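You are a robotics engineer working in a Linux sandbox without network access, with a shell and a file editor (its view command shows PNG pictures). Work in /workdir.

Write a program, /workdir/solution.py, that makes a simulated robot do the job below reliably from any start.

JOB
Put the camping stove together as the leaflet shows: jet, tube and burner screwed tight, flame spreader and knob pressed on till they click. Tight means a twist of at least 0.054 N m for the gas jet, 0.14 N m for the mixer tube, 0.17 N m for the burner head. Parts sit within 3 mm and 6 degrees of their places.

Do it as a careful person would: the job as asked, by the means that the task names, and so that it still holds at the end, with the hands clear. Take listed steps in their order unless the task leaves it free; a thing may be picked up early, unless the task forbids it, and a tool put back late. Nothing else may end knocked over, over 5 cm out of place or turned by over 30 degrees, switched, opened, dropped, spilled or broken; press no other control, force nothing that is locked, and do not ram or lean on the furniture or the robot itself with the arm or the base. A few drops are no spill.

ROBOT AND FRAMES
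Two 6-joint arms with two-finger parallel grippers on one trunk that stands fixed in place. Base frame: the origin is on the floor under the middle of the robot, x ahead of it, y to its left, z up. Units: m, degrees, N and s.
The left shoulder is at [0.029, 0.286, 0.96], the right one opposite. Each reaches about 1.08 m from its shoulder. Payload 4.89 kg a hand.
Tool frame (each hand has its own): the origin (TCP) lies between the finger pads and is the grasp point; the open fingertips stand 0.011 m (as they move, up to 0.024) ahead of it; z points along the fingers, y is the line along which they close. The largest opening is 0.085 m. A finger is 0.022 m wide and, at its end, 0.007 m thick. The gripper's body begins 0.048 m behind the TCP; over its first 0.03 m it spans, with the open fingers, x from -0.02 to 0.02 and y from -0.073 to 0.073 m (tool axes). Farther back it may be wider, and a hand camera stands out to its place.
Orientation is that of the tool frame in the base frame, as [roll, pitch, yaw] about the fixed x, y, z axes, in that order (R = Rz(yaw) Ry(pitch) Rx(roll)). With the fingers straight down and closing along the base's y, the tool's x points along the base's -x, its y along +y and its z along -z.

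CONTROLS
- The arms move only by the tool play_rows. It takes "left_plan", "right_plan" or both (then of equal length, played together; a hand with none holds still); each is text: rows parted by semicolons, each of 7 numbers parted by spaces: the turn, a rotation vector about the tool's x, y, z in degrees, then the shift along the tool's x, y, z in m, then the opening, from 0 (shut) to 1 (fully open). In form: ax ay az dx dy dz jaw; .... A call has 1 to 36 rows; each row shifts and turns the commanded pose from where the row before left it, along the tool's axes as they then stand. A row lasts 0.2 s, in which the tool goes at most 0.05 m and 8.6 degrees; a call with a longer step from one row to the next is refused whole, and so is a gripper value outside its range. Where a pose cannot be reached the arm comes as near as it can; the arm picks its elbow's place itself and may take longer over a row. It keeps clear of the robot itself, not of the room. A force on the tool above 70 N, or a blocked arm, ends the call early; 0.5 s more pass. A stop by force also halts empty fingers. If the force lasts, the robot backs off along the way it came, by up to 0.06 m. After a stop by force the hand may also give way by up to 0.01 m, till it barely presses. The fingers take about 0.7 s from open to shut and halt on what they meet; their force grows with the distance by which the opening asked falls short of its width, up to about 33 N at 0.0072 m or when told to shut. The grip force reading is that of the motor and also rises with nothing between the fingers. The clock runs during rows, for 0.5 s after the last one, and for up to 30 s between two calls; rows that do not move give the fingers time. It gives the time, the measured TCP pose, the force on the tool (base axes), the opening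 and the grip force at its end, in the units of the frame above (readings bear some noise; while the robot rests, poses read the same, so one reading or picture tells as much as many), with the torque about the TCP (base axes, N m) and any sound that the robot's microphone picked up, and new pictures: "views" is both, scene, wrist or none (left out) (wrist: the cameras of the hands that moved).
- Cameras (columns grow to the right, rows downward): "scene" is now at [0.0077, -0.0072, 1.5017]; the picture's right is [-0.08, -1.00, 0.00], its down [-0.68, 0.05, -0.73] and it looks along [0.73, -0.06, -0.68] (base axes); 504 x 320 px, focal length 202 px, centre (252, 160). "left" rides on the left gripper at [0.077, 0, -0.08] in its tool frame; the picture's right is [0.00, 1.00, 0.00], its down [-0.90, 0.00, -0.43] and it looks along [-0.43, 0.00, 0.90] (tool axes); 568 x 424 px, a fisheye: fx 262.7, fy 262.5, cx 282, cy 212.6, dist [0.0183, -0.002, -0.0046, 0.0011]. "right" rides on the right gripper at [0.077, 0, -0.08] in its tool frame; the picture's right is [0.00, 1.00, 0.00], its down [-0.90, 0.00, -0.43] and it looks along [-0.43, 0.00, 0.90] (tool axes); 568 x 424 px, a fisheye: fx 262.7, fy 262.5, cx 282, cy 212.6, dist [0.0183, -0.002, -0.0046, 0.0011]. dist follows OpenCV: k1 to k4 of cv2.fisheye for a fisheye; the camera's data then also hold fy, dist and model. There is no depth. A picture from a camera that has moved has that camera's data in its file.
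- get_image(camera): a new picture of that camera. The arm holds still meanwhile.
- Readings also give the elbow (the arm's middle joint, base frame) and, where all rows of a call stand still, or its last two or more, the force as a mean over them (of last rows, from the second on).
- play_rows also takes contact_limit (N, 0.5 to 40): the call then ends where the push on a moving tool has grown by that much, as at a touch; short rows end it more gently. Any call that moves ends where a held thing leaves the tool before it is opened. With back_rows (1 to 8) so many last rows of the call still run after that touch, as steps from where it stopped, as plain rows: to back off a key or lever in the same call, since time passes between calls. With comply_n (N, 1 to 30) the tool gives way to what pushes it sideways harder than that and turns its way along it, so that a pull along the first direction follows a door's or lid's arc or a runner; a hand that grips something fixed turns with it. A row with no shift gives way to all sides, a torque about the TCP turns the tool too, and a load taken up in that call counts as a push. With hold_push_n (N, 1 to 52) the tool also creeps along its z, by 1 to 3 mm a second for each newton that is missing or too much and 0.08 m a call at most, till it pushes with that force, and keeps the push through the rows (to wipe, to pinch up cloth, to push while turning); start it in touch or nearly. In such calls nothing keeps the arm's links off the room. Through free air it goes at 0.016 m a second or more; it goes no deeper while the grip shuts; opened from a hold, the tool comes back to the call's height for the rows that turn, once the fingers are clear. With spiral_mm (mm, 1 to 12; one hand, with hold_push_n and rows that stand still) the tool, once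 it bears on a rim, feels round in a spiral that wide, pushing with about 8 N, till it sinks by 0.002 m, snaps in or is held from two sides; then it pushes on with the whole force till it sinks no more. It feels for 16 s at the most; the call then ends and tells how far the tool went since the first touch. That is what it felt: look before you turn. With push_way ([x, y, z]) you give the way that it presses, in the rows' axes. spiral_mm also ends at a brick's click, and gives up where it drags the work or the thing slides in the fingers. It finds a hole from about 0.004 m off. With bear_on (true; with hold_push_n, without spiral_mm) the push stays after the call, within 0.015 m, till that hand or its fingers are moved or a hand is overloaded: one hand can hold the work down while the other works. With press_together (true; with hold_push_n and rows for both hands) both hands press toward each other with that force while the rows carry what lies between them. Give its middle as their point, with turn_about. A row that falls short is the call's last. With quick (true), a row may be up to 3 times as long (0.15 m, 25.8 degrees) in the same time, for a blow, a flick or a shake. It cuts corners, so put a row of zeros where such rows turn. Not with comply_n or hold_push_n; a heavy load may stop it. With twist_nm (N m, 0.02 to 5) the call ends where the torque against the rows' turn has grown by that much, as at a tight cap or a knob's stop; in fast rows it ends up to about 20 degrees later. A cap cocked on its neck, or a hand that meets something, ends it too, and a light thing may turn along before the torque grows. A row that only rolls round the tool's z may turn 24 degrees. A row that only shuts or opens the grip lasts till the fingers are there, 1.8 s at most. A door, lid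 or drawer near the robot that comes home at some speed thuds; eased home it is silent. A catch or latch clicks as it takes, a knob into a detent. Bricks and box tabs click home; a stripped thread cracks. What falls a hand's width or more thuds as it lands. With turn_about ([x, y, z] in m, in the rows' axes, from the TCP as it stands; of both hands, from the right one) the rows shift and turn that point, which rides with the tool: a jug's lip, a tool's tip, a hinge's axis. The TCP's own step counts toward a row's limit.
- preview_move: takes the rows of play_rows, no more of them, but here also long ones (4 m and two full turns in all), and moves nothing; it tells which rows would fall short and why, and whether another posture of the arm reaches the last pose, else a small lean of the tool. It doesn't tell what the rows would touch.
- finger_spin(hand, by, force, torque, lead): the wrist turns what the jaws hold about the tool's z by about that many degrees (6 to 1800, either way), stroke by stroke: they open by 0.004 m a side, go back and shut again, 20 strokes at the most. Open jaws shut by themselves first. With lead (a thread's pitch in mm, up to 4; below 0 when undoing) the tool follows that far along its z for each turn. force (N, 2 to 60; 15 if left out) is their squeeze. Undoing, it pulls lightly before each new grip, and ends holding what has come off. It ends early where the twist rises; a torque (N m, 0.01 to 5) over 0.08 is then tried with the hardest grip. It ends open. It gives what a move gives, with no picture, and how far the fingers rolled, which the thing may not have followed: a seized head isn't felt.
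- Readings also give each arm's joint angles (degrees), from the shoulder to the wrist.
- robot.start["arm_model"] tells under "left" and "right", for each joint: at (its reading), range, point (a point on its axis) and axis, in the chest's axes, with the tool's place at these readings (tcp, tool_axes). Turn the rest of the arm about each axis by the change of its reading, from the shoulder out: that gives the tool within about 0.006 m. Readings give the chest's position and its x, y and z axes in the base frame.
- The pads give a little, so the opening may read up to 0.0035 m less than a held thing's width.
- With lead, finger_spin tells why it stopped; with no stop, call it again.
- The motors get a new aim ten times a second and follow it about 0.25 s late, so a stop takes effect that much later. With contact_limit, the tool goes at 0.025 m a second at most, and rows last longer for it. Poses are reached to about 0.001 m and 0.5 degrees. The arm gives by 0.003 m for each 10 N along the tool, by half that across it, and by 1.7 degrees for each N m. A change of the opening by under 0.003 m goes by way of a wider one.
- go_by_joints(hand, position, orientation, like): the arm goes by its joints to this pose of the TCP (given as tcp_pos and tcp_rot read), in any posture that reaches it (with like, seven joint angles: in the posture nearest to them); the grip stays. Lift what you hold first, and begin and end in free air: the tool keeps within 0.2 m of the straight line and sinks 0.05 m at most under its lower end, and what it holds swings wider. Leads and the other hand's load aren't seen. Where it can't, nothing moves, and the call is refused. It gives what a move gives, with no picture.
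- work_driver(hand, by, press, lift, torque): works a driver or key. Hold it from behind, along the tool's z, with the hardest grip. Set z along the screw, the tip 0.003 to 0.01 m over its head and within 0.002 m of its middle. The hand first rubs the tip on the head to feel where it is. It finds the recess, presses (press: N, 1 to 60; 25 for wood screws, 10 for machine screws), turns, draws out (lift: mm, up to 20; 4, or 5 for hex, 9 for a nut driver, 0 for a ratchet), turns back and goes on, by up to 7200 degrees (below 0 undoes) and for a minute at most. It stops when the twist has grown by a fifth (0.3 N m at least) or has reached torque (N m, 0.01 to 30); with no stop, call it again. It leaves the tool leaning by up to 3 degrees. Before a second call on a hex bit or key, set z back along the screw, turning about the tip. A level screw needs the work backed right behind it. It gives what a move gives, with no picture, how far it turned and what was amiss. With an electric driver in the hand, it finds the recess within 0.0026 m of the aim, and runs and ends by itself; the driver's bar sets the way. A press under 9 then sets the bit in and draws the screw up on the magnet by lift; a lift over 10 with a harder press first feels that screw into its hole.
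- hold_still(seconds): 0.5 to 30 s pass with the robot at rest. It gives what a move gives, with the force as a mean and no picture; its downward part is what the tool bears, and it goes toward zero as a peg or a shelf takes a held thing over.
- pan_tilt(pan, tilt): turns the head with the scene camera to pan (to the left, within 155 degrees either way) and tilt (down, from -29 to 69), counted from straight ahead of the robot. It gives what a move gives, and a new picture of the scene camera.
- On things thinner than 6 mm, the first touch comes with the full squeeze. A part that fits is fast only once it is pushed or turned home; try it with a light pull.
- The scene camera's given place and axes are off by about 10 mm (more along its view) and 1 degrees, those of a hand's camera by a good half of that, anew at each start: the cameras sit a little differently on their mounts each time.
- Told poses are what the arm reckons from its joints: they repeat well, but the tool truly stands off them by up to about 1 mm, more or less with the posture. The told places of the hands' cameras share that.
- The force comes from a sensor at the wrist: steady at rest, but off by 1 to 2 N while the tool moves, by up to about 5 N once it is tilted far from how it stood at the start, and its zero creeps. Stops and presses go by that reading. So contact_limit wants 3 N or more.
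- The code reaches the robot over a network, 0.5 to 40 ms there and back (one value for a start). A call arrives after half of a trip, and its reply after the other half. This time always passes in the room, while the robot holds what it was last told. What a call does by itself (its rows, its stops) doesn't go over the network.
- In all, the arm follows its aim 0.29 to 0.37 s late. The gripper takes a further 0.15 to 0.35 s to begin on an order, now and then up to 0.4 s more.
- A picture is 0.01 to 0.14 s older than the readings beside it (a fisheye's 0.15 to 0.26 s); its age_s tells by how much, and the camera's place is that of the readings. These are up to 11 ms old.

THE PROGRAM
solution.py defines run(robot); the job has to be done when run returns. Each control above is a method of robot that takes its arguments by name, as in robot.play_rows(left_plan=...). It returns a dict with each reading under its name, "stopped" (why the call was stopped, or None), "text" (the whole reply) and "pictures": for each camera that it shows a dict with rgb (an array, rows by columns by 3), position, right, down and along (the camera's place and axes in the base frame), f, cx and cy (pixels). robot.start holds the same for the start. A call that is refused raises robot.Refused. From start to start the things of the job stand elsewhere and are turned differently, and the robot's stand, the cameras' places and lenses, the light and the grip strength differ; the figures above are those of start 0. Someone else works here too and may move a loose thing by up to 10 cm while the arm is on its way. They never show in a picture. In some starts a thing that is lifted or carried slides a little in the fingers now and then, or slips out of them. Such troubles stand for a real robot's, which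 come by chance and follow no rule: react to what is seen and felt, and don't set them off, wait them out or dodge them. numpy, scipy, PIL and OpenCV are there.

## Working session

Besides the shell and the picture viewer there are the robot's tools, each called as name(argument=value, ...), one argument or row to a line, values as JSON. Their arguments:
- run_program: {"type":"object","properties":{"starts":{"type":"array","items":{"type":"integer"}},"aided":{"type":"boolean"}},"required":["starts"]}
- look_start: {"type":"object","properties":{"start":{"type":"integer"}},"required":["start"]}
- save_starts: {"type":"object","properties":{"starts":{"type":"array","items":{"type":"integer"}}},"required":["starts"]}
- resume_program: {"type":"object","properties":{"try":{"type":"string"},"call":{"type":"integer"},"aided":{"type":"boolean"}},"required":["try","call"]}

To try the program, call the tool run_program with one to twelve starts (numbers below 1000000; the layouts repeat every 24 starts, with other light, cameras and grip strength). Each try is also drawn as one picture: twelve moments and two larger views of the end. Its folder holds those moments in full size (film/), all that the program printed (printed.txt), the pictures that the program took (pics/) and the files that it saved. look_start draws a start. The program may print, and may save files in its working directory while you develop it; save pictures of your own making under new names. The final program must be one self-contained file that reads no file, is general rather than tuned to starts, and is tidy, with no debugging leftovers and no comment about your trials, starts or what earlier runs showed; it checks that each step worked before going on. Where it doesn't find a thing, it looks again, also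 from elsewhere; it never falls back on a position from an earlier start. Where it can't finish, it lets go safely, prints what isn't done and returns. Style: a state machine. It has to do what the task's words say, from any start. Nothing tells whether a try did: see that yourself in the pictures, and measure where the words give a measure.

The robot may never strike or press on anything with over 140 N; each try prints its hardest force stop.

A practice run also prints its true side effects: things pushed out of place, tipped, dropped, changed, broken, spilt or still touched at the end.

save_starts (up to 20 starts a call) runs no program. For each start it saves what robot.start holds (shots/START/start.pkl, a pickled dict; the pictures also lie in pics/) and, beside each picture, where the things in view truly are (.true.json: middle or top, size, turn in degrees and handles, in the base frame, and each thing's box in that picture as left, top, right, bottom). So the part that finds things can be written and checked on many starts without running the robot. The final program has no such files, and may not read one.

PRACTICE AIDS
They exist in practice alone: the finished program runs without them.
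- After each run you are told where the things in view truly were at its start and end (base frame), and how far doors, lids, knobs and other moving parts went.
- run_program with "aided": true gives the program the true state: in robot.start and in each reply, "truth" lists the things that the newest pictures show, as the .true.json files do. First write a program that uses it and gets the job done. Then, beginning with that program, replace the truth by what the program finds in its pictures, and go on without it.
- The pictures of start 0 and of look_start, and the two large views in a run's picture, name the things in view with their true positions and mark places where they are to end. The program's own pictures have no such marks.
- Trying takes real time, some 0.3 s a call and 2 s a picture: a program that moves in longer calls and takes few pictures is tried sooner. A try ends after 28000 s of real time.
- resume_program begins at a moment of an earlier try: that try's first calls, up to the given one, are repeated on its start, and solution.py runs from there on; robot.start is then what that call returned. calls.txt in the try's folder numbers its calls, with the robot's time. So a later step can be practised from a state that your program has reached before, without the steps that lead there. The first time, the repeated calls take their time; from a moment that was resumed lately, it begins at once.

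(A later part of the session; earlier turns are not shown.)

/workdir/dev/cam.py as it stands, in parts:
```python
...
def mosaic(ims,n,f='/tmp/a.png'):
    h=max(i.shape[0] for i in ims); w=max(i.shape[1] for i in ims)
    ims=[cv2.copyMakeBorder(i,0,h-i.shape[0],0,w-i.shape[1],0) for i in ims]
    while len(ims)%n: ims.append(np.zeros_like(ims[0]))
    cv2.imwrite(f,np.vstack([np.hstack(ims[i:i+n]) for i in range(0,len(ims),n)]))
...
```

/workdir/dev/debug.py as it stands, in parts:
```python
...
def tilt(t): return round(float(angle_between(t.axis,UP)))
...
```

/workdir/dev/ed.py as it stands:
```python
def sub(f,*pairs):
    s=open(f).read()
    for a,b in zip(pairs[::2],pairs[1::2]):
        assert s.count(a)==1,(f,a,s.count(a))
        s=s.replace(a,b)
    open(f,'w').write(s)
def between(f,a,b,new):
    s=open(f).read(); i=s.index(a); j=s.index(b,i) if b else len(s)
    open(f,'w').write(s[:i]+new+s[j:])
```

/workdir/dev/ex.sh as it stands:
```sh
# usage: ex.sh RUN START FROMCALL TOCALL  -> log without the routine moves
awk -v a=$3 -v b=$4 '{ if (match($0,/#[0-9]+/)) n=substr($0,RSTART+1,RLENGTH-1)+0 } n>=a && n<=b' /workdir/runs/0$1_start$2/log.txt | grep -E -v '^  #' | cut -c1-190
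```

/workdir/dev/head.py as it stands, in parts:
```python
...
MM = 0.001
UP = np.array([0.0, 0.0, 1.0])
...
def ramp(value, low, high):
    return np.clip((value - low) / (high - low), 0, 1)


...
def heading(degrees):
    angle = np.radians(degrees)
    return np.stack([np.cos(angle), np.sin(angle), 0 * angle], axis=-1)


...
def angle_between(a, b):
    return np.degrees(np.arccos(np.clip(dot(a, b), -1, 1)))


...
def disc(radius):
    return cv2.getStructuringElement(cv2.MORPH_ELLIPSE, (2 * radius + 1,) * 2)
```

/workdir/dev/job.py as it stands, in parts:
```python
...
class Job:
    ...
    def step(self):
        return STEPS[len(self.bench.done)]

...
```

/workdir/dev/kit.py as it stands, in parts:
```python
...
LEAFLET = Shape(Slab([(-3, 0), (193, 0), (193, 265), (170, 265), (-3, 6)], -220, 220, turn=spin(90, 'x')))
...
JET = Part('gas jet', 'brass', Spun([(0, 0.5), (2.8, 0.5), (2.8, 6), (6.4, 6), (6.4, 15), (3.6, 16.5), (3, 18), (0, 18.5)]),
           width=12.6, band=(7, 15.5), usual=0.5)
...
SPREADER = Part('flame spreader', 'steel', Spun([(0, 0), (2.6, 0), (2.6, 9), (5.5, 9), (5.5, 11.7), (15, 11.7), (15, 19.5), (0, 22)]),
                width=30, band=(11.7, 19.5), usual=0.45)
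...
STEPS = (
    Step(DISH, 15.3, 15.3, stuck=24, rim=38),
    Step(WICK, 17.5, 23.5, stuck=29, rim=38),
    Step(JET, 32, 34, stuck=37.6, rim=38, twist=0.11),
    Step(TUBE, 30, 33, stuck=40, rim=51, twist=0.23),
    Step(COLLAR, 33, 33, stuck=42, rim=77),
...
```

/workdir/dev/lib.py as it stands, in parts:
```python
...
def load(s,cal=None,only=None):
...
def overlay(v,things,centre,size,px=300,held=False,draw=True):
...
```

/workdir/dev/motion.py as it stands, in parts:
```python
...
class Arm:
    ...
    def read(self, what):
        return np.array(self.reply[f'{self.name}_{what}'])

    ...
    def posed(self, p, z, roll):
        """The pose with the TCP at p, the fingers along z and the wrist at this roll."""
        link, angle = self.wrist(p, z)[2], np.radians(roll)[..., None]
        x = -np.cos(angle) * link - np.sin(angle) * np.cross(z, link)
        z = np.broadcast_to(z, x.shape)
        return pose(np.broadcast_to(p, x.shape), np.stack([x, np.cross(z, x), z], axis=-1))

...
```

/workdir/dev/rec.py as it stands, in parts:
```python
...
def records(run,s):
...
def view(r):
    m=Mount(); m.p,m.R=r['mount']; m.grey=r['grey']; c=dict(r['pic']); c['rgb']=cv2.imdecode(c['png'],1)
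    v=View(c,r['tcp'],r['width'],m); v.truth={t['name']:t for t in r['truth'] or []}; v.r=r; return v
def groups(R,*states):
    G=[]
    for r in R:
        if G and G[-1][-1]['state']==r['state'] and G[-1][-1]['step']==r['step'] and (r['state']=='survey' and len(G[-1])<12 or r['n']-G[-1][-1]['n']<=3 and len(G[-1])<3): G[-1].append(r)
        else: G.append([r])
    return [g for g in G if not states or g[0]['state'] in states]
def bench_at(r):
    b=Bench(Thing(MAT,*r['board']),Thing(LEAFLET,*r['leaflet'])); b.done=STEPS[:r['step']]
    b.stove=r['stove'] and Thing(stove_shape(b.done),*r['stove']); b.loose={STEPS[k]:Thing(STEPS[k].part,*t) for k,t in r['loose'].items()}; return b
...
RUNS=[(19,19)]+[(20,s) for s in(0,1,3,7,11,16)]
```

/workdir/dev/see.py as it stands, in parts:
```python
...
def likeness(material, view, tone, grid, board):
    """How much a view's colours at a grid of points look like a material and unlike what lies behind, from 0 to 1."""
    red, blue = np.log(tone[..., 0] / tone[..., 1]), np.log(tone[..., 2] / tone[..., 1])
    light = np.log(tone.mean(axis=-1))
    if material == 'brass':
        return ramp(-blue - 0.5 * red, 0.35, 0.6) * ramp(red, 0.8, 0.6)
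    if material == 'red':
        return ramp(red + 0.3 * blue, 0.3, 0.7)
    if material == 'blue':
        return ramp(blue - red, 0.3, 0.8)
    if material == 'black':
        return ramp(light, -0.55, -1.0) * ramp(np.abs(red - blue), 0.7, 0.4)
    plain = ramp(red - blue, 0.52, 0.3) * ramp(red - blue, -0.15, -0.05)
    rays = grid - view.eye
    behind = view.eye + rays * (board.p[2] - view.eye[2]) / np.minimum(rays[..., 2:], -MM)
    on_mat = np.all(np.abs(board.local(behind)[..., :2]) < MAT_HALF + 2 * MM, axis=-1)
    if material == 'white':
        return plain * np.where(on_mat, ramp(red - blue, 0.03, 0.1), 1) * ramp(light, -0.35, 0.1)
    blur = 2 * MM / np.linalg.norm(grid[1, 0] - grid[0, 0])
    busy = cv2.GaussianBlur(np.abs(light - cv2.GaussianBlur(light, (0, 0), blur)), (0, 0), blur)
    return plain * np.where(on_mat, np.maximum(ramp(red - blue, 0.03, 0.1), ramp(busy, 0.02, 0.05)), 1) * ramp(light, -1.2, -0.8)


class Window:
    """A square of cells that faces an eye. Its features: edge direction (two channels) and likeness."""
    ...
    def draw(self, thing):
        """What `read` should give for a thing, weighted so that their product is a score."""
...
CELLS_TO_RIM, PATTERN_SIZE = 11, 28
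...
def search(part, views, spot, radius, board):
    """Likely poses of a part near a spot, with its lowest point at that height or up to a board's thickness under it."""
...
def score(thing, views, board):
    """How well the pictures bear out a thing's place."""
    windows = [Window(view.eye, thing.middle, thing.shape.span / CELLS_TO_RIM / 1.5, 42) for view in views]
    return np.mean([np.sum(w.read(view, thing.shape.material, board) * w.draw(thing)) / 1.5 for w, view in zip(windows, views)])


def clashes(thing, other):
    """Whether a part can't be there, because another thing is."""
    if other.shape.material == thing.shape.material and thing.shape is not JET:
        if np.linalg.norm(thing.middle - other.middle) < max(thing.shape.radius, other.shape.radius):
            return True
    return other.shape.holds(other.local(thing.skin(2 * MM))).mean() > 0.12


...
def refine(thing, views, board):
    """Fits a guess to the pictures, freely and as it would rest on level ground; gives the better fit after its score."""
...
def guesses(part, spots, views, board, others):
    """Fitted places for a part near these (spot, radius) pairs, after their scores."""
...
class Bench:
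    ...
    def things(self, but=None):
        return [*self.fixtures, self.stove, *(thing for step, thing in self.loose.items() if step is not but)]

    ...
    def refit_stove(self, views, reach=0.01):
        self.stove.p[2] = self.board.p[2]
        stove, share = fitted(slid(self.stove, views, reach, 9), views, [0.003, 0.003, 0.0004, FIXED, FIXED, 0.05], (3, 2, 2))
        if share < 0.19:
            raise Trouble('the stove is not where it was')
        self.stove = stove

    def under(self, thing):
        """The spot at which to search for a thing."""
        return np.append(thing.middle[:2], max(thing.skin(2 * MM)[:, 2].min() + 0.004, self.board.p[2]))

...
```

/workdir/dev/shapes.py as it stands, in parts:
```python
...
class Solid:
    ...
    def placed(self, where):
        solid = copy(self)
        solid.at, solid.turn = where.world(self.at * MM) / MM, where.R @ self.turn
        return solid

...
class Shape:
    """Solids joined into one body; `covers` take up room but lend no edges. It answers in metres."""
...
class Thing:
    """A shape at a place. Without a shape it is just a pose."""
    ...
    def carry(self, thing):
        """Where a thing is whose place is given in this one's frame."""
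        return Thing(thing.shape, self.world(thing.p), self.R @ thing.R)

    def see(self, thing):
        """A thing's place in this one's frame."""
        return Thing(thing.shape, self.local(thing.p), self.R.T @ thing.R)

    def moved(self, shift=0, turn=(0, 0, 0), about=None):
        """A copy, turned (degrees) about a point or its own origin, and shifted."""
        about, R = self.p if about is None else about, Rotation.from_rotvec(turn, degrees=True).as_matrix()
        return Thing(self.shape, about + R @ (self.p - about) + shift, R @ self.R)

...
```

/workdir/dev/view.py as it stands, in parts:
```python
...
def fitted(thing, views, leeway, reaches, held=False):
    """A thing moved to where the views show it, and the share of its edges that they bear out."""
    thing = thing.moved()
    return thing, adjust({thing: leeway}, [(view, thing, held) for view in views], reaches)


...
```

```bash
cd /workdir/dev; export OMP_NUM_THREADS=1 OPENBLAS_NUM_THREADS=1; cat > s7.py <<'E'
from rec import *
ALL=RUNS+[(21,s) for s in (3,7,26,28,32,46)]
for run,s in ALL[int(sys.argv[1])::2]:
    for g in groups(records(run,s),'check'):
        if g[0]['step']!=2: continue
        b=bench_at(g[0]); V=[view(r) for r in g]; step=STEPS[2]
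        try: b.refit_stove(V)
        except Trouble: print('nostove'); continue
        T=V[-1].truth.get('gas jet')
        line=f"{run} {s} #{g[0]['n']} {g[0]['hand'][0]} T {T and T['foot_top_z']} t{T and T['tilt']}"
        for h in (33,):
            place=step.place(h)
            shape=Shape(*step.part.solids,covers=[so.placed(place.see(Thing(None))) for so in b.stove.shape.bulk])
            goal=b.stove.carry(Thing(shape,place.p,place.R))
            for rise in (0,4,8):
                f,sh=fitted(goal.moved(rise*MM*UP),V,[0.7*MM,0.7*MM,MM,.03,.03,.02],(3,2,2))
                line+=f" | sh{sh:.2f} d{(f.p-goal.p)*1000} t{tilt(f) if 0 else angle_between(f.axis,UP):.0f} sc{score(Thing(JET,f.p,f.R),V,b.board)/JET.usual:.2f}"
        print(line,flush=True)
E
python s7.py 0 > /tmp/o0 & python s7.py 1 > /tmp/o1; wait; cat /tmp/o0 /tmp/o1
```

```text
19 19 #127 l T [0.785, 0.804] t0 | sh0.27 d[-0.05 -0.12  0.66] t0 sc0.50 | sh0.19 d[-0.02  0.14  3.95] t0 sc0.50 | sh0.16 d[ 0.05 -0.04  8.26] t0 sc0.38
19 19 #173 l T [0.783, 0.802] t0 | sh0.24 d[ 0.23 -0.08 -0.57] t1 sc0.50 | sh0.22 d[0.01 0.04 3.98] t0 sc0.40 | sh0.24 d[-0.02  0.1   7.65] t0 sc0.30
20 1 #153 l T [0.785, 0.804] t0 | sh0.28 d[-0.04  0.16  0.65] t0 sc0.63 | sh0.21 d[-0.01  0.15  4.34] t0 sc0.48 | sh0.17 d[-0.05  0.17  8.13] t1 sc0.40
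20 1 #202 l T [0.783, 0.802] t0 | sh0.24 d[-0.24  0.27 -0.77] t0 sc0.63 | sh0.18 d[-0.14  0.14  4.18] t0 sc0.36 | sh0.18 d[-0.18  0.15  7.69] t0 sc0.32
20 7 #175 l T [0.785, 0.804] t0 | sh0.29 d[ 0.22 -0.2   0.51] t0 sc0.61 | sh0.22 d[ 0.13 -0.23  4.03] t0 sc0.45 | sh0.20 d[ 0.09 -0.11  7.91] t1 sc0.33
20 7 #225 l T [0.783, 0.802] t0 | sh0.23 d[ 0.21 -0.31 -0.12] t1 sc0.56 | sh0.21 d[ 0.17 -0.11  3.88] t1 sc0.36 | sh0.21 d[0.07 0.01 7.83] t1 sc0.24
20 16 #130 l T [0.785, 0.804] t0 | sh0.27 d[ 0.13 -0.03  0.76] t0 sc0.53 | sh0.22 d[ 0.1  -0.15  4.2 ] t0 sc0.54 | sh0.19 d[ 0.22 -0.03  7.9 ] t1 sc0.49
20 16 #188 l T [0.783, 0.802] t0 | sh0.20 d[ 0.13 -0.03  0.13] t0 sc0.54 | sh0.20 d[ 0.08 -0.07  4.01] t1 sc0.38 | sh0.18 d[-0.06  0.14  7.68] t0 sc0.27
21 7 #138 l T [0.785, 0.804] t0 | sh0.25 d[-0.06  0.1   0.71] t0 sc0.61 | sh0.19 d[-0.1   0.08  4.21] t0 sc0.46 | sh0.17 d[ 0.05 -0.05  8.03] t0 sc0.37
21 7 #194 l T [0.783, 0.802] t0 | sh0.23 d[-0.24  0.01 -0.33] t0 sc0.58 | sh0.22 d[-0.26 -0.04  3.62] t0 sc0.41 | sh0.23 d[-0.09 -0.03  7.51] t1 sc0.26
21 28 #169 l T [0.785, 0.804] t0 | sh0.32 d[0.1  0.08 0.74] t0 sc0.61 | sh0.21 d[ 0.23 -0.03  4.16] t1 sc0.48 | sh0.18 d[0.21 0.14 7.92] t0 sc0.41
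21 28 #260 l T [0.783, 0.802] t0 | sh0.26 d[-0.01 -0.18 -1.03] t0 sc0.64 | sh0.21 d[ 0.09 -0.04  4.11] t1 sc0.37 | sh0.22 d[ 0.02 -0.02  7.56] t1 sc0.30
21 46 #230 l T [0.785, 0.804] t0 | sh0.23 d[-0.28 -0.02  0.64] t0 sc0.60 | sh0.19 d[-0.3   0.31  3.85] t1 sc0.49 | sh0.17 d[-0.07  0.12  7.78] t1 sc0.34
21 46 #330 l T [0.783, 0.802] t0 | sh0.20 d[-0.44  0.03 -0.82] t0 sc0.58 | sh0.19 d[-0.31  0.22  3.98] t0 sc0.40 | sh0.21 d[-0.06  0.05  7.75] t1 sc0.27
20 0 #160 l T [0.785, 0.804] t0 | sh0.27 d[-0.15  0.06  1.  ] t0 sc0.62 | sh0.24 d[-0.06  0.23  4.62] t0 sc0.47 | sh0.20 d[-0.12  0.16  7.73] t0 sc0.42
20 0 #168 r T [0.785, 0.804] t0 | sh0.34 d[-0.1  -0.05  0.44] t1 sc0.58 | sh0.27 d[-0.17  0.11  4.11] t0 sc0.56 | sh0.21 d[0.01 0.   7.6 ] t0 sc0.39
20 0 #217 r T [0.783, 0.802] t0 | sh0.28 d[ 0.1  -0.03 -0.83] t0 sc0.59 | sh0.21 d[-0.05  0.03  3.78] t1 sc0.44 | sh0.22 d[-0.02  0.09  8.32] t1 sc0.22
20 3 #129 l T [0.785, 0.804] t0 | sh0.24 d[ 0.06 -0.04  0.96] t0 sc0.49 | sh0.21 d[0.13 0.15 4.  ] t0 sc0.49 | sh0.18 d[0.08 0.03 8.36] t0 sc0.35
20 3 #183 l T [0.783, 0.802] t0 | sh0.21 d[ 0.15 -0.23  0.03] t1 sc0.47 | sh0.22 d[ 0.16 -0.27  3.32] t1 sc0.40 | sh0.20 d[-0.07  0.1   7.77] t1 sc0.29
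20 11 #159 r T [0.785, 0.804] t0 | sh0.34 d[-0.    0.03  0.52] t0 sc0.66 | sh0.25 d[-0.2  -0.01  4.21] t0 sc0.57 | sh0.22 d[ 0.17 -0.03  8.03] t1 sc0.49
20 11 #204 r T [0.783, 0.802] t0 | sh0.28 d[ 0.3  -0.06 -1.46] t1 sc0.69 | sh0.21 d[-0.13 -0.07  4.2 ] t0 sc0.45 | sh0.25 d[-0.01  0.09  7.37] t1 sc0.40
21 3 #178 l T [0.785, 0.804] t0 | sh0.23 d[-0.07  0.01  0.71] t1 sc0.45 | sh0.24 d[-0.12  0.23  3.93] t1 sc0.50 | sh0.19 d[-0.24  0.09  7.61] t0 sc0.40
21 3 #551 l T [0.785, 0.804] t0 | sh0.29 d[ 0.16 -0.03  0.92] t0 sc0.51 | sh0.20 d[0.07 0.07 3.69] t1 sc0.52 | sh0.18 d[-0.03 -0.27  8.05] t1 sc0.40
21 3 #644 l T [0.783, 0.802] t0 | sh0.20 d[-0.11 -0.2   0.01] t0 sc0.48 | sh0.24 d[-0.1  -0.26  3.44] t0 sc0.40 | sh0.22 d[-0.19 -0.09  7.  ] t1 sc0.35
21 3 #690 r T [0.783, 0.802] t0 | sh0.25 d[-0.27  0.04 -0.9 ] t0 sc0.66 | sh0.14 d[ 0.09 -0.1   4.11] t1 sc0.27 | sh0.16 d[-0.25 -0.19  7.79] t0 sc0.25
21 26 #197 l T [0.785, 0.804] t0 | sh0.33 d[ 0.17 -0.13  0.45] t1 sc0.69 | sh0.24 d[ 0.02 -0.32  3.1 ] t1 sc0.55 | sh0.18 d[ 0.29 -0.11  7.6 ] t0 sc0.36
21 26 #205 r T [0.785, 0.804] t0 | sh0.21 d[0.09 0.05 0.83] t0 sc0.45 | sh0.18 d[ 0.15 -0.21  3.93] t0 sc0.47 | sh0.16 d[-0.01 -0.1   8.08] t0 sc0.39
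21 26 #256 r T [0.783, 0.802] t0 | sh0.16 d[-0.06  0.23 -0.  ] t0 sc0.44 | sh0.16 d[ 0.12 -0.23  3.72] t0 sc0.37 | sh0.19 d[-0.21  0.21  8.05] t1 sc0.27
21 32 #137 r T [0.785, 0.804] t0 | sh0.33 d[0.11 0.03 0.51] t1 sc0.65 | sh0.23 d[ 0.23 -0.01  4.14] t0 sc0.56 | sh0.24 d[ 0.26 -0.08  6.92] t0 sc0.50
21 32 #193 r T [0.783, 0.802] t0 | sh0.27 d[ 0.2   0.01 -0.76] t1 sc0.59 | sh0.23 d[ 0.2  -0.03  3.72] t1 sc0.40 | sh0.23 d[0.04 0.07 7.41] t1 sc0.32
```

```bash
cd /workdir/dev; sh ex.sh 21 46 100 150; echo; sh ex.sh 21 46 590 800
```

```text
  stove [829.85 -49.94 751.39] yaw 0.1 share 0.34 ([0.824, -0.05, 0.77], -90.0)
  seated True [[0.829, -0.05, 0.774], 0, [0.769, 0.779]]
@choose #103 gas jet left
  plan rough left c0.2 tilt 0/0 roll -4/-3 open 25/25 held [ 0.   -0.   31.74] to 0
@inspect #103 gas jet left
  refit True [861.05 181.03 760.1 ] tilt 0 score 0.96 ([0.861, 0.181, 0.76], 0)
  plan left c0.2 tilt 0/0 roll -4/-3 open 25/25 held [-0.    0.   31.74] to 0
@pick #110 gas jet left
  still True 0.96 shown 1.00
@insert #117 gas jet left
  SLID [-1.51 -0.54  0.27] [-0.1  -9.62 -0.01]
  stove [830.08 -49.95 751.73] yaw -0.0 share 0.35 ([0.824, -0.05, 0.77], -90.0)
TROUBLE insert left arm: out of reach
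@recover #123 gas jet left
  LOWER gas jet offset 0 miss [-0.36  0.43 -0.44] push [-0.4  0.   0.9] aimed 0.0
@survey #133 gas jet left

@choose #592 flame spreader left
  plan rough left c5.5 tilt 50/40 roll -54/-1 open 42/42 held [13.03  0.   33.97] to 0
@inspect #592 flame spreader left
  refit True [724.68  53.27 761.77] tilt 0 score 0.66 ([0.722, 0.05, 0.765], 90)
  plan right c0.3 tilt 0/0 roll -1/-1 open 42/42 held [-0.   -0.   35.62] to 0
@inspect #600 flame spreader right
  refit True [723.57  53.36 762.47] tilt 0 score 0.56 ([0.722, 0.05, 0.765], 90)
  plan right c0.0 tilt 0/0 roll -1/-1 open 42/42 held [ 0.    0.   35.62] to 0
@pick #607 flame spreader right
  still True 0.53 shown 1.00
@insert #615 flame spreader right
TROUBLE insert the flame spreader sits askew in the hand
@recover #619 flame spreader right
  LOWER flame spreader offset 0 miss [ 0.13 -0.26 -0.2 ] push [0.3 0.4 1.6] aimed 0.0
@survey #629 flame spreader right
  stove [829.51 -49.79 751.12] yaw -1.9 share 0.35 ([0.823, -0.05, 0.77], -92.0)
  found [825.34 -49.61 751.2 ] knob[ 936 -297  759]t0 ader[723  49 765]t90
  cpu 69
@choose #666 flame spreader right
  plan rough left c6.4 tilt 58/32 roll -53/-1 open 42/42 held [ 8.27  0.   36.25] to 0
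@inspect #667 flame spreader left
  refit True [724.32  51.75 762.07] tilt 0 score 0.67 ([0.723, 0.049, 0.765], 90)
  plan left c0.4 tilt 4/4 roll 5/-1 open 42/42 held [ 1.09  0.   35.58] to 0
@pick #674 flame spreader left
  still True 0.68 shown 1.00
TROUBLE pick the flame spreader is not in the hand
@recover #679 flame spreader left
@survey #682 flame spreader left
  stove [829.43 -50.47 751.32] yaw -2.0 share 0.34 ([0.823, -0.05, 0.77], -92.0)
  found [825.34 -49.61 751.2 ] knob[ 936 -297  759]t0 ader[723  52 765]t90
  cpu 65
@choose #718 flame spreader right
  plan rough left c6.4 tilt 58/32 roll -51/-1 open 42/42 held [ 8.27  0.   36.25] to 0
@inspect #719 flame spreader left
  refit True [724.01  53.79 762.39] tilt 0 score 0.67 ([0.724, 0.052, 0.765], 90)
  plan right c0.3 tilt 0/0 roll -1/39 open 42/42 held [-0.   -0.   35.62] to 0
@inspect #727 flame spreader right
  refit True [724.45  56.06 762.01] tilt 0 score 0.55 ([0.724, 0.052, 0.765], 90)
  plan right c0.0 tilt 0/0 roll -1/39 open 42/42 held [ 0.    0.   35.62] to 0
@pick #734 flame spreader right
  still True 0.49 shown 1.00
@insert #740 flame spreader right
  SLID [ 3.39  0.03 -1.43] [ 0.02 -1.05  0.  ]
  stove [829.37 -50.08 751.24] yaw -1.9 share 0.34 ([0.823, -0.05, 0.77], -92.0)
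  LOWER flame spreader offset [0. 0. 0.] miss [-0.35 -0.65  7.99] push [-0.5 -0.8 -0.4] aimed 3.0
  LOWER flame spreader offset [0.9 0.  0. ] miss [1.17 0.49 5.28] push [ 0.4 -0.2 -0.7] aimed 3.0
  LOWER flame spreader offset [-0.9  0.   0. ] miss [-0.43 -0.11  2.78] push [-0.1 -0.7  0. ] aimed 3.0
@check #767 flame spreader right
  stove [829.5  -50.14 751.18] yaw -2.0 share 0.30 ([0.823, -0.05, 0.77], -92.0)
  seated True [[0.82, -0.056, 0.854], 45, [0.833, 0.876]]
@press #774 flame spreader right
TROUBLE press the flame spreader does not click
@recover #784 flame spreader right
@survey #787 flame spreader right
```

```bash
cd /workdir/dev; sh ex.sh 21 46 784 900; sh ex.sh 21 46 520 592
```

```text
TROUBLE press the flame spreader does not click
@recover #784 flame spreader right
@survey #787 flame spreader right
  stove [829.6  -50.3  751.48] yaw -2.0 share 0.34 ([0.823, -0.05, 0.77], -92.0)
  found [825.34 -49.61 751.2 ] knob[ 937 -297  759]t0 ader[823 -51 854]t42
  cpu 52
@choose #824 flame spreader right
  plan rough left c3.0 tilt 24/20 roll 132/-95 open 42/42 held [-5.34  0.   35.68] to 0
@inspect #825 flame spreader left
  refit True [823.93 -51.8  854.1 ] tilt 43 score 0.96 ([0.824, -0.052, 0.854], 44)
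  plan left c2.7 tilt 24/20 roll 133/-95 open 42/42 held [-5.34  0.   35.68] to 0
@pick #832 flame spreader left
  still True 0.91 shown 1.00
@insert #838 flame spreader left
  stove [829.33 -50.85 751.09] yaw -2.0 share 0.31 ([0.823, -0.05, 0.77], -92.0)
  LOWER flame spreader offset [0. 0. 0.] miss [-0.03 -0.36 -0.37] push [-1.1  0.4  0.6] aimed 3.0
@check #847 flame spreader left
  stove [829.47 -50.2  751.28] yaw -1.9 share 0.30 ([0.823, -0.05, 0.77], -92.0)
  seated True [[0.829, -0.05, 0.847], 0, [0.836, 0.859]]
@choose #854 valve knob left
  plan rough right c0.3 tilt 0/0 roll 12/0 open 37/37 held [-0.    0.   29.27] to 180
@inspect #855 valve knob right
  refit True [ 936.28 -297.37  759.23] tilt 0 score 0.96 ([0.936, -0.298, 0.76], 0)
  plan right c0.0 tilt 0/0 roll 13/0 open 37/37 held [-0.   -0.   29.27] to 180
@pick #862 valve knob right
  still True 0.95 shown 1.00
@insert #871 valve knob right
  stove [829.47 -50.21 751.53] yaw -1.8 share 0.34 ([0.823, -0.05, 0.77], -92.0)
  LOWER valve knob offset [0. 0. 0.] miss [-0.06  0.2  -1.95] push [-0.7 -0.5  0.9] aimed 5.0
@check #885 valve knob right
  stove [829.83 -50.34 751.32] yaw -1.9 share 0.32 ([0.824, -0.05, 0.77], -92.0)
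  seated True [[0.752, -0.048, 0.783], 0, [0.774, 0.792]]
@choose #892 pot support right
  plan rough right c0.6 tilt 4/4 roll -171/18 open 15/15 held [  6.77   0.   112.39] to 0
@inspect #892 pot support right
  refit True [ 870.4  -159.58  805.2 ] tilt 0 score 0.23 ([0.882, -0.266, 0.805], 3)
  plan right c0.6 tilt 4/4 roll -171/18 open 15/15 held [  6.77   0.   112.39] to 0
@pick #899 pot support right
@check #562 burner head right
  stove [829.35 -50.4  751.62] yaw -2.0 share 0.33 ([0.823, -0.05, 0.77], -92.0)
  seated True [[0.829, -0.051, 0.83], 0, [0.815, 0.845]]
@choose #569 flame spreader right
  plan rough None
@inspect #570 flame spreader left
  refit True [644.42  50.41 750.53] tilt 180 score 1.09 ([0.644, 0.05, 0.751], 180)
  plan left c7.0 tilt 50/40 roll -14/-92 open 42/42 held [ 5.95  0.   12.99] to ('down', array([719.79,  40.82, 766.2 ]), 90)
  cpu 9
@pick #577 flame spreader left
  still True 1.01 shown 1.00
@set_down #586 flame spreader left
  LOWER flame spreader offset 0 miss [-0.77 -0.03  0.61] push [0.3 0.2 1.2] aimed 0.0
@choose #592 flame spreader left
  plan rough left c5.5 tilt 50/40 roll -54/-1 open 42/42 held [13.03  0.   33.97] to 0
@inspect #592 flame spreader left
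```

```bash
cd /workdir/dev; export OMP_NUM_THREADS=1 OPENBLAS_NUM_THREADS=1; cat > s8.py <<'E'
from rec import *
R=records(21,46); ims=[]
for g in groups(R,'inspect','check'):
    if g[0]['step']!=7 or g[0]['n']<590: continue
    b=bench_at(g[0]); V=[view(r) for r in g]; T=V[-1].truth['flame spreader']; print(g[0]['n'],g[0]['state'],T)
    if g[0]['n']<610 or g[0]['state']=='check':
        ims+=[overlay(v,[],T['centre'],.06,260) for v in V]
mosaic(ims,6)
E
python s8.py
```

```text
595 inspect {'name': 'flame spreader', 'centre': [0.722, 0.05, 0.765], 'size': [0.03, 0.03, 0.022], 'yaw': 150.0, 'tilt': 90, 'foot_top_z': [0.744, 0.787]}
603 inspect {'name': 'flame spreader', 'centre': [0.722, 0.05, 0.765], 'size': [0.03, 0.03, 0.022], 'yaw': 150.0, 'tilt': 90, 'foot_top_z': [0.744, 0.787]}
670 inspect {'name': 'flame spreader', 'centre': [0.723, 0.049, 0.765], 'size': [0.03, 0.03, 0.022], 'yaw': 155.0, 'tilt': 90, 'foot_top_z': [0.744, 0.787]}
722 inspect {'name': 'flame spreader', 'centre': [0.724, 0.052, 0.765], 'size': [0.03, 0.03, 0.022], 'yaw': 157.0, 'tilt': 90, 'foot_top_z': [0.744, 0.787]}
730 inspect {'name': 'flame spreader', 'centre': [0.724, 0.052, 0.765], 'size': [0.03, 0.03, 0.022], 'yaw': 157.0, 'tilt': 90, 'foot_top_z': [0.744, 0.787]}
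770 check {'name': 'flame spreader', 'centre': [0.82, -0.056, 0.854], 'size': [0.03, 0.03, 0.022], 'yaw': 60.0, 'tilt': 45, 'foot_top_z': [0.833, 0.876]}
828 inspect {'name': 'flame spreader', 'centre': [0.824, -0.052, 0.854], 'size': [0.03, 0.03, 0.022], 'yaw': 69.0, 'tilt': 44, 'foot_top_z': [0.834, 0.875]}
850 check {'name': 'flame spreader', 'centre': [0.829, -0.05, 0.847], 'size': [0.03, 0.03, 0.022], 'yaw': -69.0, 'tilt': 0, 'foot_top_z': [0.836, 0.859]}
```

View /tmp/a.png

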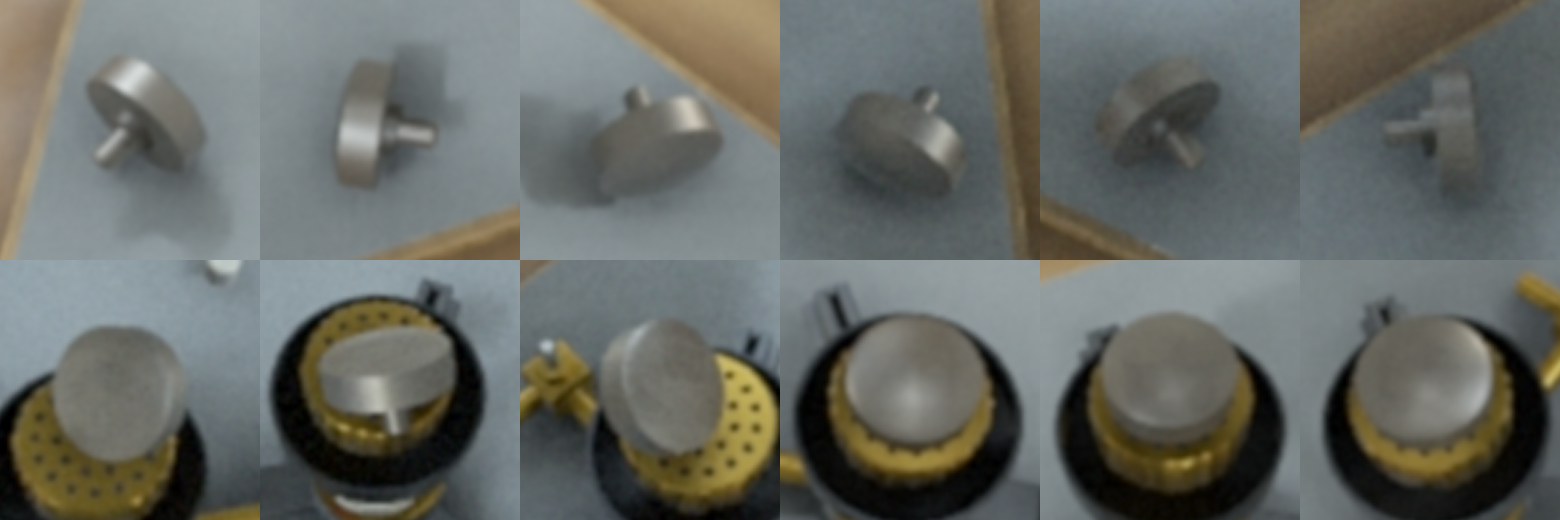

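```bash
cd /workdir/dev; export OMP_NUM_THREADS=1 OPENBLAS_NUM_THREADS=1; cat > s8.py <<'E'
from rec import *
R=records(21,46); ims=[]
for g in groups(R,'inspect'):
    if g[0]['n'] not in (595,603,670): continue
    b=bench_at(g[0]); V=[view(r) for r in g]; T=V[-1].truth['flame spreader']; step=STEPS[7]; th=b.loose[step]
    spot=b.under(th); print(g[0]['n'],spot,th.middle,T['centre'])
    for val,t in search(SPREADER,V,spot,.012,b.board):
        r=refine(t,V,b.board)
        print('  %.2f'%val,t.middle*1000,t.axis,[o.shape is LEAFLET for o in b.things(step) if clashes(t,o)],'-> %.2f'%r[0],r[1].middle*1000,r[1].axis)
    for way in (60,240):
        t=SPREADER.posed(np.array(T['centre']),heading(way)); r=refine(t,V,b.board); print('  true %.2f'%score(t,V,b.board),'-> %.2f'%r[0],r[1].middle*1000,r[1].axis)
E
python s8.py
```

```text
595 [0.73 0.05 0.76] [0.73 0.05 0.77] [0.722, 0.05, 0.765]
  0.37 [724.26  54.01 761.16] [-0.03 -0.15  0.99] [] -> 0.32 [724.68  53.27 761.77] [ 0. -0.  1.]
  0.35 [721.13  52.45 761.16] [0.43 0.15 0.89] [] -> 0.30 [721.68  51.9  762.55] [-0.  0.  1.]
  0.33 [722.69  50.88 768.99] [ 0.29  0.51 -0.81] [] -> 0.27 [722.87  50.69 768.55] [ 0.26  0.58 -0.77]
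  0.32 [725.83  54.01 770.56] [-0.51 -0.29 -0.81] [] -> 0.26 [726.05  53.99 770.1 ] [-0.47 -0.36 -0.8 ]
  true 0.26 -> 0.29 [722.57  50.29 764.96] [0.5  0.86 0.  ]
  true 0.10 -> 0.16 [722.26  50.98 766.03] [-0.45 -0.89 -0.  ]
603 [0.72 0.05 0.75] [0.72 0.05 0.76] [0.722, 0.05, 0.765]
  0.31 [723.66  53.81 762.29] [-0.03 -0.15  0.99] [] -> 0.28 [723.57  53.36 762.47] [ 0. -0.  1.]
  0.30 [723.66  50.67 760.72] [0.11 0.44 0.89] [] -> 0.26 [723.88  51.06 761.85] [0. 0. 1.]
  0.29 [722.09  49.1  766.99] [ 0.45  0.88 -0.16] [] -> 0.26 [722.35  50.27 765.06] [0.5  0.87 0.  ]
  0.29 [722.09  50.67 771.69] [ 0.25  0.38 -0.89] [] -> 0.23 [721.85  50.59 771.47] [ 0.27  0.41 -0.87]
  true 0.23 -> 0.26 [722.36  50.29 765.04] [0.5  0.87 0.  ]
  true 0.05 -> 0.08 [722.04  50.02 766.92] [-0.57 -0.82  0.  ]
670 [0.72 0.05 0.75] [0.72 0.05 0.77] [0.723, 0.049, 0.765]
  0.36 [723.58  51.87 761.87] [-0.03 -0.15  0.99] [] -> 0.32 [724.32  51.75 762.07] [ 0. -0.  1.]
  0.35 [722.02  50.3  761.87] [0.36 0.28 0.89] [] -> 0.31 [722.69  50.66 762.64] [0. 0. 1.]
  0.33 [723.58  48.73 768.14] [ 0.15  0.57 -0.81] [] -> 0.27 [723.63  48.8  768.44] [ 0.18  0.64 -0.75]
  0.32 [720.45  53.44 761.87] [ 0.51 -0.29  0.81] [] -> 0.26 [721.01  52.82 762.7 ] [ 0.49 -0.29  0.82]
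  true 0.25 -> 0.29 [723.13  49.09 765.11] [0.44 0.9  0.  ]
  true 0.12 -> 0.18 [723.85  49.65 765.66] [-0.43 -0.9  -0.  ]
```

```bash
cd /workdir/dev; export OMP_NUM_THREADS=1 OPENBLAS_NUM_THREADS=1; cat > s8.py <<'E'
from rec import *
R=records(21,46); ims=[]
for g in groups(R,'inspect'):
    if g[0]['n'] not in (595,): continue
    b=bench_at(g[0]); V=[view(r) for r in g]; T=V[-1].truth['flame spreader']; step=STEPS[7]; th=b.loose[step]
    t=refine(SPREADER.posed(np.array(T['centre']),heading(60)),V,b.board)[1]
    w=refine(SPREADER.posed(np.array([.7247,.0533,.7618]),UP),V,b.board)[1]
    for x in (t,w):
        print(fitted(x,V,[1e-5]*6,(2,))[1])
        ims+=[overlay(v,[x],T['centre'],.06,260) for v in V]
        for v in V:
            W=Window(v.eye,x.middle,x.shape.span/CELLS_TO_RIM/1.5,42); f=W.read(v,'steel',b.board); d=W.draw(x)
            print((f*d).sum(axis=(0,1))/1.5)
            ims.append(cv2.resize(np.uint8(np.dstack([np.hypot(f[...,0],f[...,1]),f[...,2],(d[...,2]>0)*.5]).clip(0,1)*255).transpose(1,0,2),(260,260),interpolation=cv2.INTER_NEAREST))
mosaic(ims,6)
E
python s8.py
```

```text
0.3228429013960531
[0.13 0.05 0.13]
[0.06 0.07 0.11]
[0.1  0.05 0.13]
0.11096054948089665
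[0.02 0.06 0.24]
[0.04 0.06 0.21]
[0.04 0.04 0.2 ]
```

View /tmp/a.png

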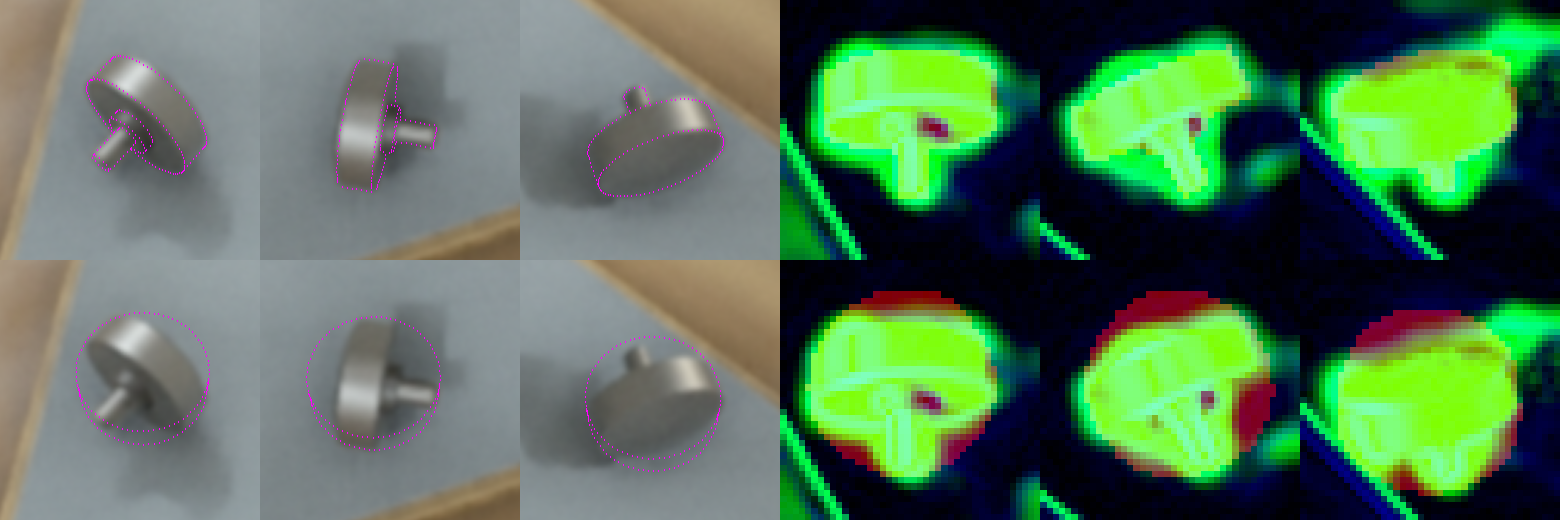

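```bash
cd /workdir/dev; export OMP_NUM_THREADS=1 OPENBLAS_NUM_THREADS=1; cat t10.py; cat > s9.py <<'E'
from rec import *
ALL=RUNS+[(21,s) for s in (3,7,26,28,32,46)]
out=[]
for run,s in ALL[int(sys.argv[1])::2]:
    for g in groups(records(run,s),'inspect'):
        step=STEPS[g[0]['step']]; part=step.part
        if not part.round or len(g)<3: continue
        b=bench_at(g[0]); V=[view(r) for r in g]; T=V[-1].truth.get(part.name) or V[0].truth.get(part.name)
        C=[]
        for val,t in guesses(part,[(b.under(b.loose[step]),.012)],V,b.board,b.things(step)):
            W=[Window(v.eye,t.middle,part.span/CELLS_TO_RIM/1.5,42) for v in V]
            ch=np.mean([(w.read(v,part.material,b.board)*w.draw(t)).sum(axis=(0,1))/1.5 for w,v in zip(W,V)],axis=0)
            C.append((val,ch[0]+ch[1],ch[2],fitted(t,V,[1e-5]*6,(2,))[1],t.middle,float(angle_between(t.axis,UP))))
        out.append((run,s,g[0]['n'],part.name,T,C))
pickle.dump(out,open(f'/tmp/c{sys.argv[1]}.pkl','wb'))
E
time (python s9.py 0 > /tmp/o0 2>&1 & python s9.py 1 > /tmp/o1 2>&1; wait); cat /tmp/o0 /tmp/o1
```

```text
from lib import *
ims=[]
for s in map(int,sys.argv[2:]):
    V,mounts,T=load(s,'a'); B=cal(s,'a')['board']; line=f'{s}'; t0=time.time(); c0=np.array(T['stove base']['centre'])+[0.001,0,0]; c0[2]=.751
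    for part in PARTS:
        if sys.argv[1]!='all' and part.name[-3:] not in sys.argv[1]: continue
        W=[v for v in V if v.tag==part.name]
        if not W: continue
        b=Thing(MAT,*B[W[0].name]); t=W[-1].truth.get(part.name)
        if t is None or W[0].truth.get(part.name,t)['centre']!=t['centre']: continue
        c=np.array(t['centre'])+b.p-c0
        G=sorted(guesses(part,[c+[.002,-.002,0]],W,b,[]),key=lambda g:-g[0])
        if not G: line+=f' {part.name[-4:]} NONE'; continue
        sc,th=G[0]; sym=part in(WICK,COLLAR); tilt=np.degrees(np.arccos(np.clip(abs(th.axis[2]) if sym else th.axis[2],-1,1))); e=np.linalg.norm(th.middle-c)*1000
        alt=[x for x,o in G if (abs(o.axis@th.axis) if sym else o.axis@th.axis)<.8]; gap=sc-alt[0] if alt else 1
        line+=f" {sc:.2f}"[0::1].replace('0.','.')+(f" [{part.name[-4:]} e{e:.1f} t{tilt:.0f}/{t['tilt']} gap {gap:.2f}]" if e>1.8 or abs(tilt-t['tilt'])>4 or gap<.025 else '')
    print(line,round(time.time()-t0),flush=True)
real	0m49.624s
user	1m33.716s
sys	0m2.712s
```

```bash
cd /workdir/dev; export OMP_NUM_THREADS=1 OPENBLAS_NUM_THREADS=1; cat > s9p.py <<'E'
from lib import *
D=pickle.load(open('/tmp/c0.pkl','rb'))+pickle.load(open('/tmp/c1.pkl','rb'))
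by={}
for run,s,n,name,T,C in D:
    def ok(c):
        if not T: return False
        t=c[5]; 
        if name in('wick ring','air collar'): t=min(t,180-t); tt=min(T['tilt'],180-T['tilt'])
        else: tt=T['tilt']
        return np.linalg.norm(c[4]-T['centre'])<.004 and abs(t-tt)<10
    good=max([c for c in C if ok(c)],key=lambda c:c[0],default=None); bad=[c for c in C if not ok(c)]
    by.setdefault(name,[]).append((s,n,good,bad,T))
for name,L in by.items():
    print(name)
    G=np.array([g[:4] for s,n,g,b,T in L if g]); print('  good val/edge/col/share min',G.min(0),'med',np.median(G,0),'max',G.max(0))
    B=np.array([x[:4] for s,n,g,b,T in L for x in b])
    if len(B): print('  bad max',B.max(0),'med',np.median(B,0),len(B))
    for s,n,g,b,T in L:
        if not g: print('   no good',s,n,T and (T['centre'],T['tilt']),[np.array(x[:4]) for x in sorted(b,key=lambda x:-x[0])[:1]])
        elif b:
            for k in (0,1):
                x=max(b,key=lambda x:x[0]+k*x[3])
                if g[0]+k*g[3]-x[0]-k*x[3]<.06: print('   k',k,s,n,T['tilt'],np.array(g[:4]),np.array(x[:4]),round(x[5]))
E
python s9p.py
```

```text
priming dish
  good val/edge/col/share min [0.69 0.37 0.3  0.24] med [0.77 0.39 0.35 0.46] max [0.8  0.41 0.37 0.55]
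  bad max [0.63 0.34 0.32 0.28] med [0.58 0.29 0.28 0.2 ] 22
   no good 7 44 ([0.808, 0.376, 0.744], 0) []
   k 0 46 35 19 [0.69 0.39 0.3  0.24] [0.63 0.34 0.27 0.19] 0
   k 1 46 35 19 [0.69 0.39 0.3  0.24] [0.6  0.33 0.27 0.28] 166
wick ring
  good val/edge/col/share min [0.56 0.35 0.19 0.43] med [0.7  0.43 0.26 0.5 ] max [0.77 0.45 0.32 0.55]
  bad max [0.55 0.31 0.24 0.23] med [0.52 0.3  0.23 0.21] 9
gas jet
  good val/edge/col/share min [0.25 0.13 0.11 0.24] med [0.53 0.24 0.27 0.31] max [0.59 0.29 0.3  0.38]
  bad max [0.52 0.25 0.29 0.33] med [0.42 0.19 0.24 0.23] 44
   k 0 19 102 0 [0.54 0.27 0.24 0.38] [0.49 0.24 0.24 0.33] 174
   k 0 16 102 0 [0.54 0.23 0.29 0.29] [0.5  0.21 0.29 0.27] 176
   k 0 28 133 0 [0.51 0.23 0.26 0.34] [0.49 0.23 0.25 0.33] 175
   k 1 28 133 0 [0.51 0.23 0.26 0.34] [0.49 0.23 0.25 0.33] 175
   k 0 46 106 0 [0.5  0.24 0.24 0.31] [0.47 0.23 0.24 0.28] 180
   k 1 46 106 0 [0.5  0.24 0.24 0.31] [0.47 0.23 0.24 0.28] 180
   k 0 0 102 0 [0.56 0.25 0.29 0.32] [0.5  0.22 0.28 0.23] 180
   k 0 3 101 0 [0.54 0.28 0.24 0.35] [0.49 0.25 0.24 0.32] 173
   no good 3 105 ([0.813, 0.219, 0.757], 90) []
   k 0 3 225 0 [0.25 0.13 0.11 0.24] [0.25 0.12 0.13 0.2 ] 54
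   k 1 3 225 0 [0.25 0.13 0.11 0.24] [0.25 0.12 0.13 0.2 ] 54
   k 0 3 519 0 [0.33 0.17 0.16 0.29] [0.31 0.16 0.16 0.26] 173
   k 1 3 519 0 [0.33 0.17 0.16 0.29] [0.31 0.16 0.16 0.26] 173
   no good 26 100 ([0.977, 0.115, 0.757], 90) []
mixer tube
  good val/edge/col/share min [0.3  0.18 0.09 0.34] med [0.39 0.22 0.13 0.41] max [0.44 0.24 0.19 0.49]
  bad max [0.22 0.09 0.15 0.13] med [0.2  0.07 0.13 0.12] 6
   no good 7 232 ([0.862, 0.089, 0.774], 0) []
air collar
  good val/edge/col/share min [0.71 0.37 0.31 0.37] med [0.79 0.42 0.34 0.46] max [0.83 0.47 0.35 0.56]
  bad max [0.58 0.34 0.24 0.17] med [0.58 0.34 0.24 0.17] 3
wind guard
  good val/edge/col/share min [0.49 0.24 0.25 0.14] med [0.69 0.35 0.31 0.44] max [0.74 0.38 0.34 0.51]
  bad max [0.53 0.28 0.27 0.26] med [0.44 0.21 0.22 0.18] 21
   no good 28 453 ([0.738, 0.154, 0.757], 27) [array([0.52, 0.28, 0.24, 0.19])]
   k 0 26 395 18 [0.49 0.24 0.25 0.14] [0.46 0.2  0.23 0.13] 0
   k 1 26 395 18 [0.49 0.24 0.25 0.14] [0.46 0.2  0.23 0.13] 0
burner head
  good val/edge/col/share min [0.36 0.1  0.27 0.14] med [0.56 0.22 0.31 0.36] max [0.62 0.29 0.32 0.47]
  bad max [0.48 0.19 0.3  0.22] med [0.42 0.14 0.28 0.16] 48
   no good 7 586 ([0.837, -0.053, 0.825], 6) [array([0.17, 0.03, 0.14, 0.11])]
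   k 0 3 853 67 [0.36 0.1  0.27 0.14] [0.33 0.09 0.24 0.13] 153
   k 1 3 853 67 [0.36 0.1  0.27 0.14] [0.33 0.09 0.24 0.13] 153
flame spreader
  good val/edge/col/share min [0.26 0.13 0.12 0.29] med [0.51 0.2  0.28 0.4 ] max [0.54 0.23 0.3  0.52]
  bad max [0.45 0.18 0.29 0.32] med [0.3  0.1  0.2  0.14] 45
   no good 46 595 ([0.722, 0.05, 0.765], 90) [array([0.32, 0.08, 0.21, 0.11])]
   k 0 46 603 90 [0.26 0.13 0.12 0.29] [0.28 0.06 0.19 0.1 ] 0
   no good 46 670 ([0.723, 0.049, 0.765], 90) [array([0.32, 0.09, 0.21, 0.09])]
   no good 46 722 ([0.724, 0.052, 0.765], 90) [array([0.33, 0.08, 0.22, 0.09])]
   no good 46 730 ([0.724, 0.052, 0.765], 90) [array([0.27, 0.07, 0.18, 0.1 ])]
valve knob
  good val/edge/col/share min [0.57 0.22 0.29 0.34] med [0.6  0.27 0.31 0.4 ] max [0.63 0.28 0.34 0.47]
  bad max [0.6  0.26 0.34 0.41] med [0.54 0.24 0.31 0.29] 21
   k 0 19 459 0 [0.58 0.22 0.33 0.34] [0.54 0.2  0.33 0.22] 180
   k 0 1 497 0 [0.6  0.28 0.29 0.4 ] [0.55 0.25 0.29 0.32] 180
   k 0 16 464 0 [0.57 0.26 0.29 0.42] [0.53 0.24 0.28 0.29] 180
   k 0 7 481 0 [0.59 0.26 0.31 0.35] [0.56 0.25 0.31 0.29] 172
   k 0 28 662 0 [0.6  0.24 0.34 0.41] [0.57 0.24 0.34 0.32] 172
   k 0 46 858 0 [0.6  0.27 0.31 0.39] [0.56 0.25 0.3  0.31] 180
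   k 0 0 513 38 [0.58 0.27 0.31 0.47] [0.57 0.26 0.31 0.41] 146
   k 0 11 539 0 [0.58 0.24 0.32 0.4 ] [0.54 0.21 0.32 0.26] 180
   k 0 3 973 0 [0.63 0.28 0.33 0.4 ] [0.6  0.26 0.33 0.31] 180
   k 0 26 545 0 [0.61 0.27 0.31 0.36] [0.57 0.26 0.31 0.34] 172
   k 1 26 545 0 [0.61 0.27 0.31 0.36] [0.57 0.26 0.31 0.34] 172
   k 0 32 515 0 [0.63 0.27 0.34 0.43] [0.6  0.26 0.33 0.34] 172
```

```bash
cd /workdir/dev; export OMP_NUM_THREADS=1 OPENBLAS_NUM_THREADS=1; cp -r /workdir/dev /workdir/dev_bak_021; cat t9.py; python - <<'E'
from ed import *
sub('see.py',"""    return plain * np.where(on_mat, np.maximum(ramp(red - blue, 0.03, 0.1), ramp(busy, 0.02, 0.05)), 1) * ramp(light, -1.2, -0.8)""",
"""    busy = cv2.erode(cv2.dilate(busy, disc(round(blur))), disc(round(2.4 * blur)))
    return plain * np.where(on_mat, np.maximum(ramp(red - blue, 0.03, 0.1), ramp(busy, 0.02, 0.05)), 1) * ramp(light, -1.2, -0.8)""")
E
python s8.py
```

```text
from lib import *
for s in map(int,sys.argv[1:]):
    V,mounts,T=load(s,'a',only=['survey']); B=cal(s,'a')['board']; b=Thing(MAT,(B['left'][0]+B['right'][0])/2,B['left'][1]); S=V; t0=time.time()
    for v in V: v.hand.p+=b.p-B[v.name][0]
    bench=Bench(b,Thing(BASE,b.p+[.005,0,0],b.R),find_leaflet(S,b)); bench.find_parts(S); line=f'{s}'
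    for step in STEPS[:9]:
        part=step.part; t=[v.truth[part.name] for v in S if part.name in v.truth][0]; c=np.array(t['centre']); th=bench.loose.get(step)
        if th is None: line+=f' {part.name[-4:]} NONE'; continue
        tilt=np.degrees(np.arccos(np.clip(abs(th.axis[2]) if part in(WICK,COLLAR) else th.axis[2],-1,1))); e=np.linalg.norm(th.middle-c)*1000
        line+=f" {part.name[-4:]} {th.value:.2f}"+(f" !!e{e:.1f} t{tilt:.0f}/{t['tilt']}" if e>3.5 or abs(tilt-t['tilt'])>35 else '')
    print(line,round(time.time()-t0),flush=True)
    pickle.dump(dict(board=(b.p,b.R),leaflet=(bench.fixtures[0].p,bench.fixtures[0].R),loose={STEPS.index(k):(t.p,t.R) for k,t in bench.loose.items()}),open(f'ref/s{s}.pkl','wb'))
0.3228429013960531
[0.13 0.05 0.27]
[0.06 0.07 0.24]
[0.1  0.05 0.2 ]
0.11096054948089665
[0.02 0.06 0.24]
[0.04 0.06 0.21]
[0.04 0.04 0.2 ]
```

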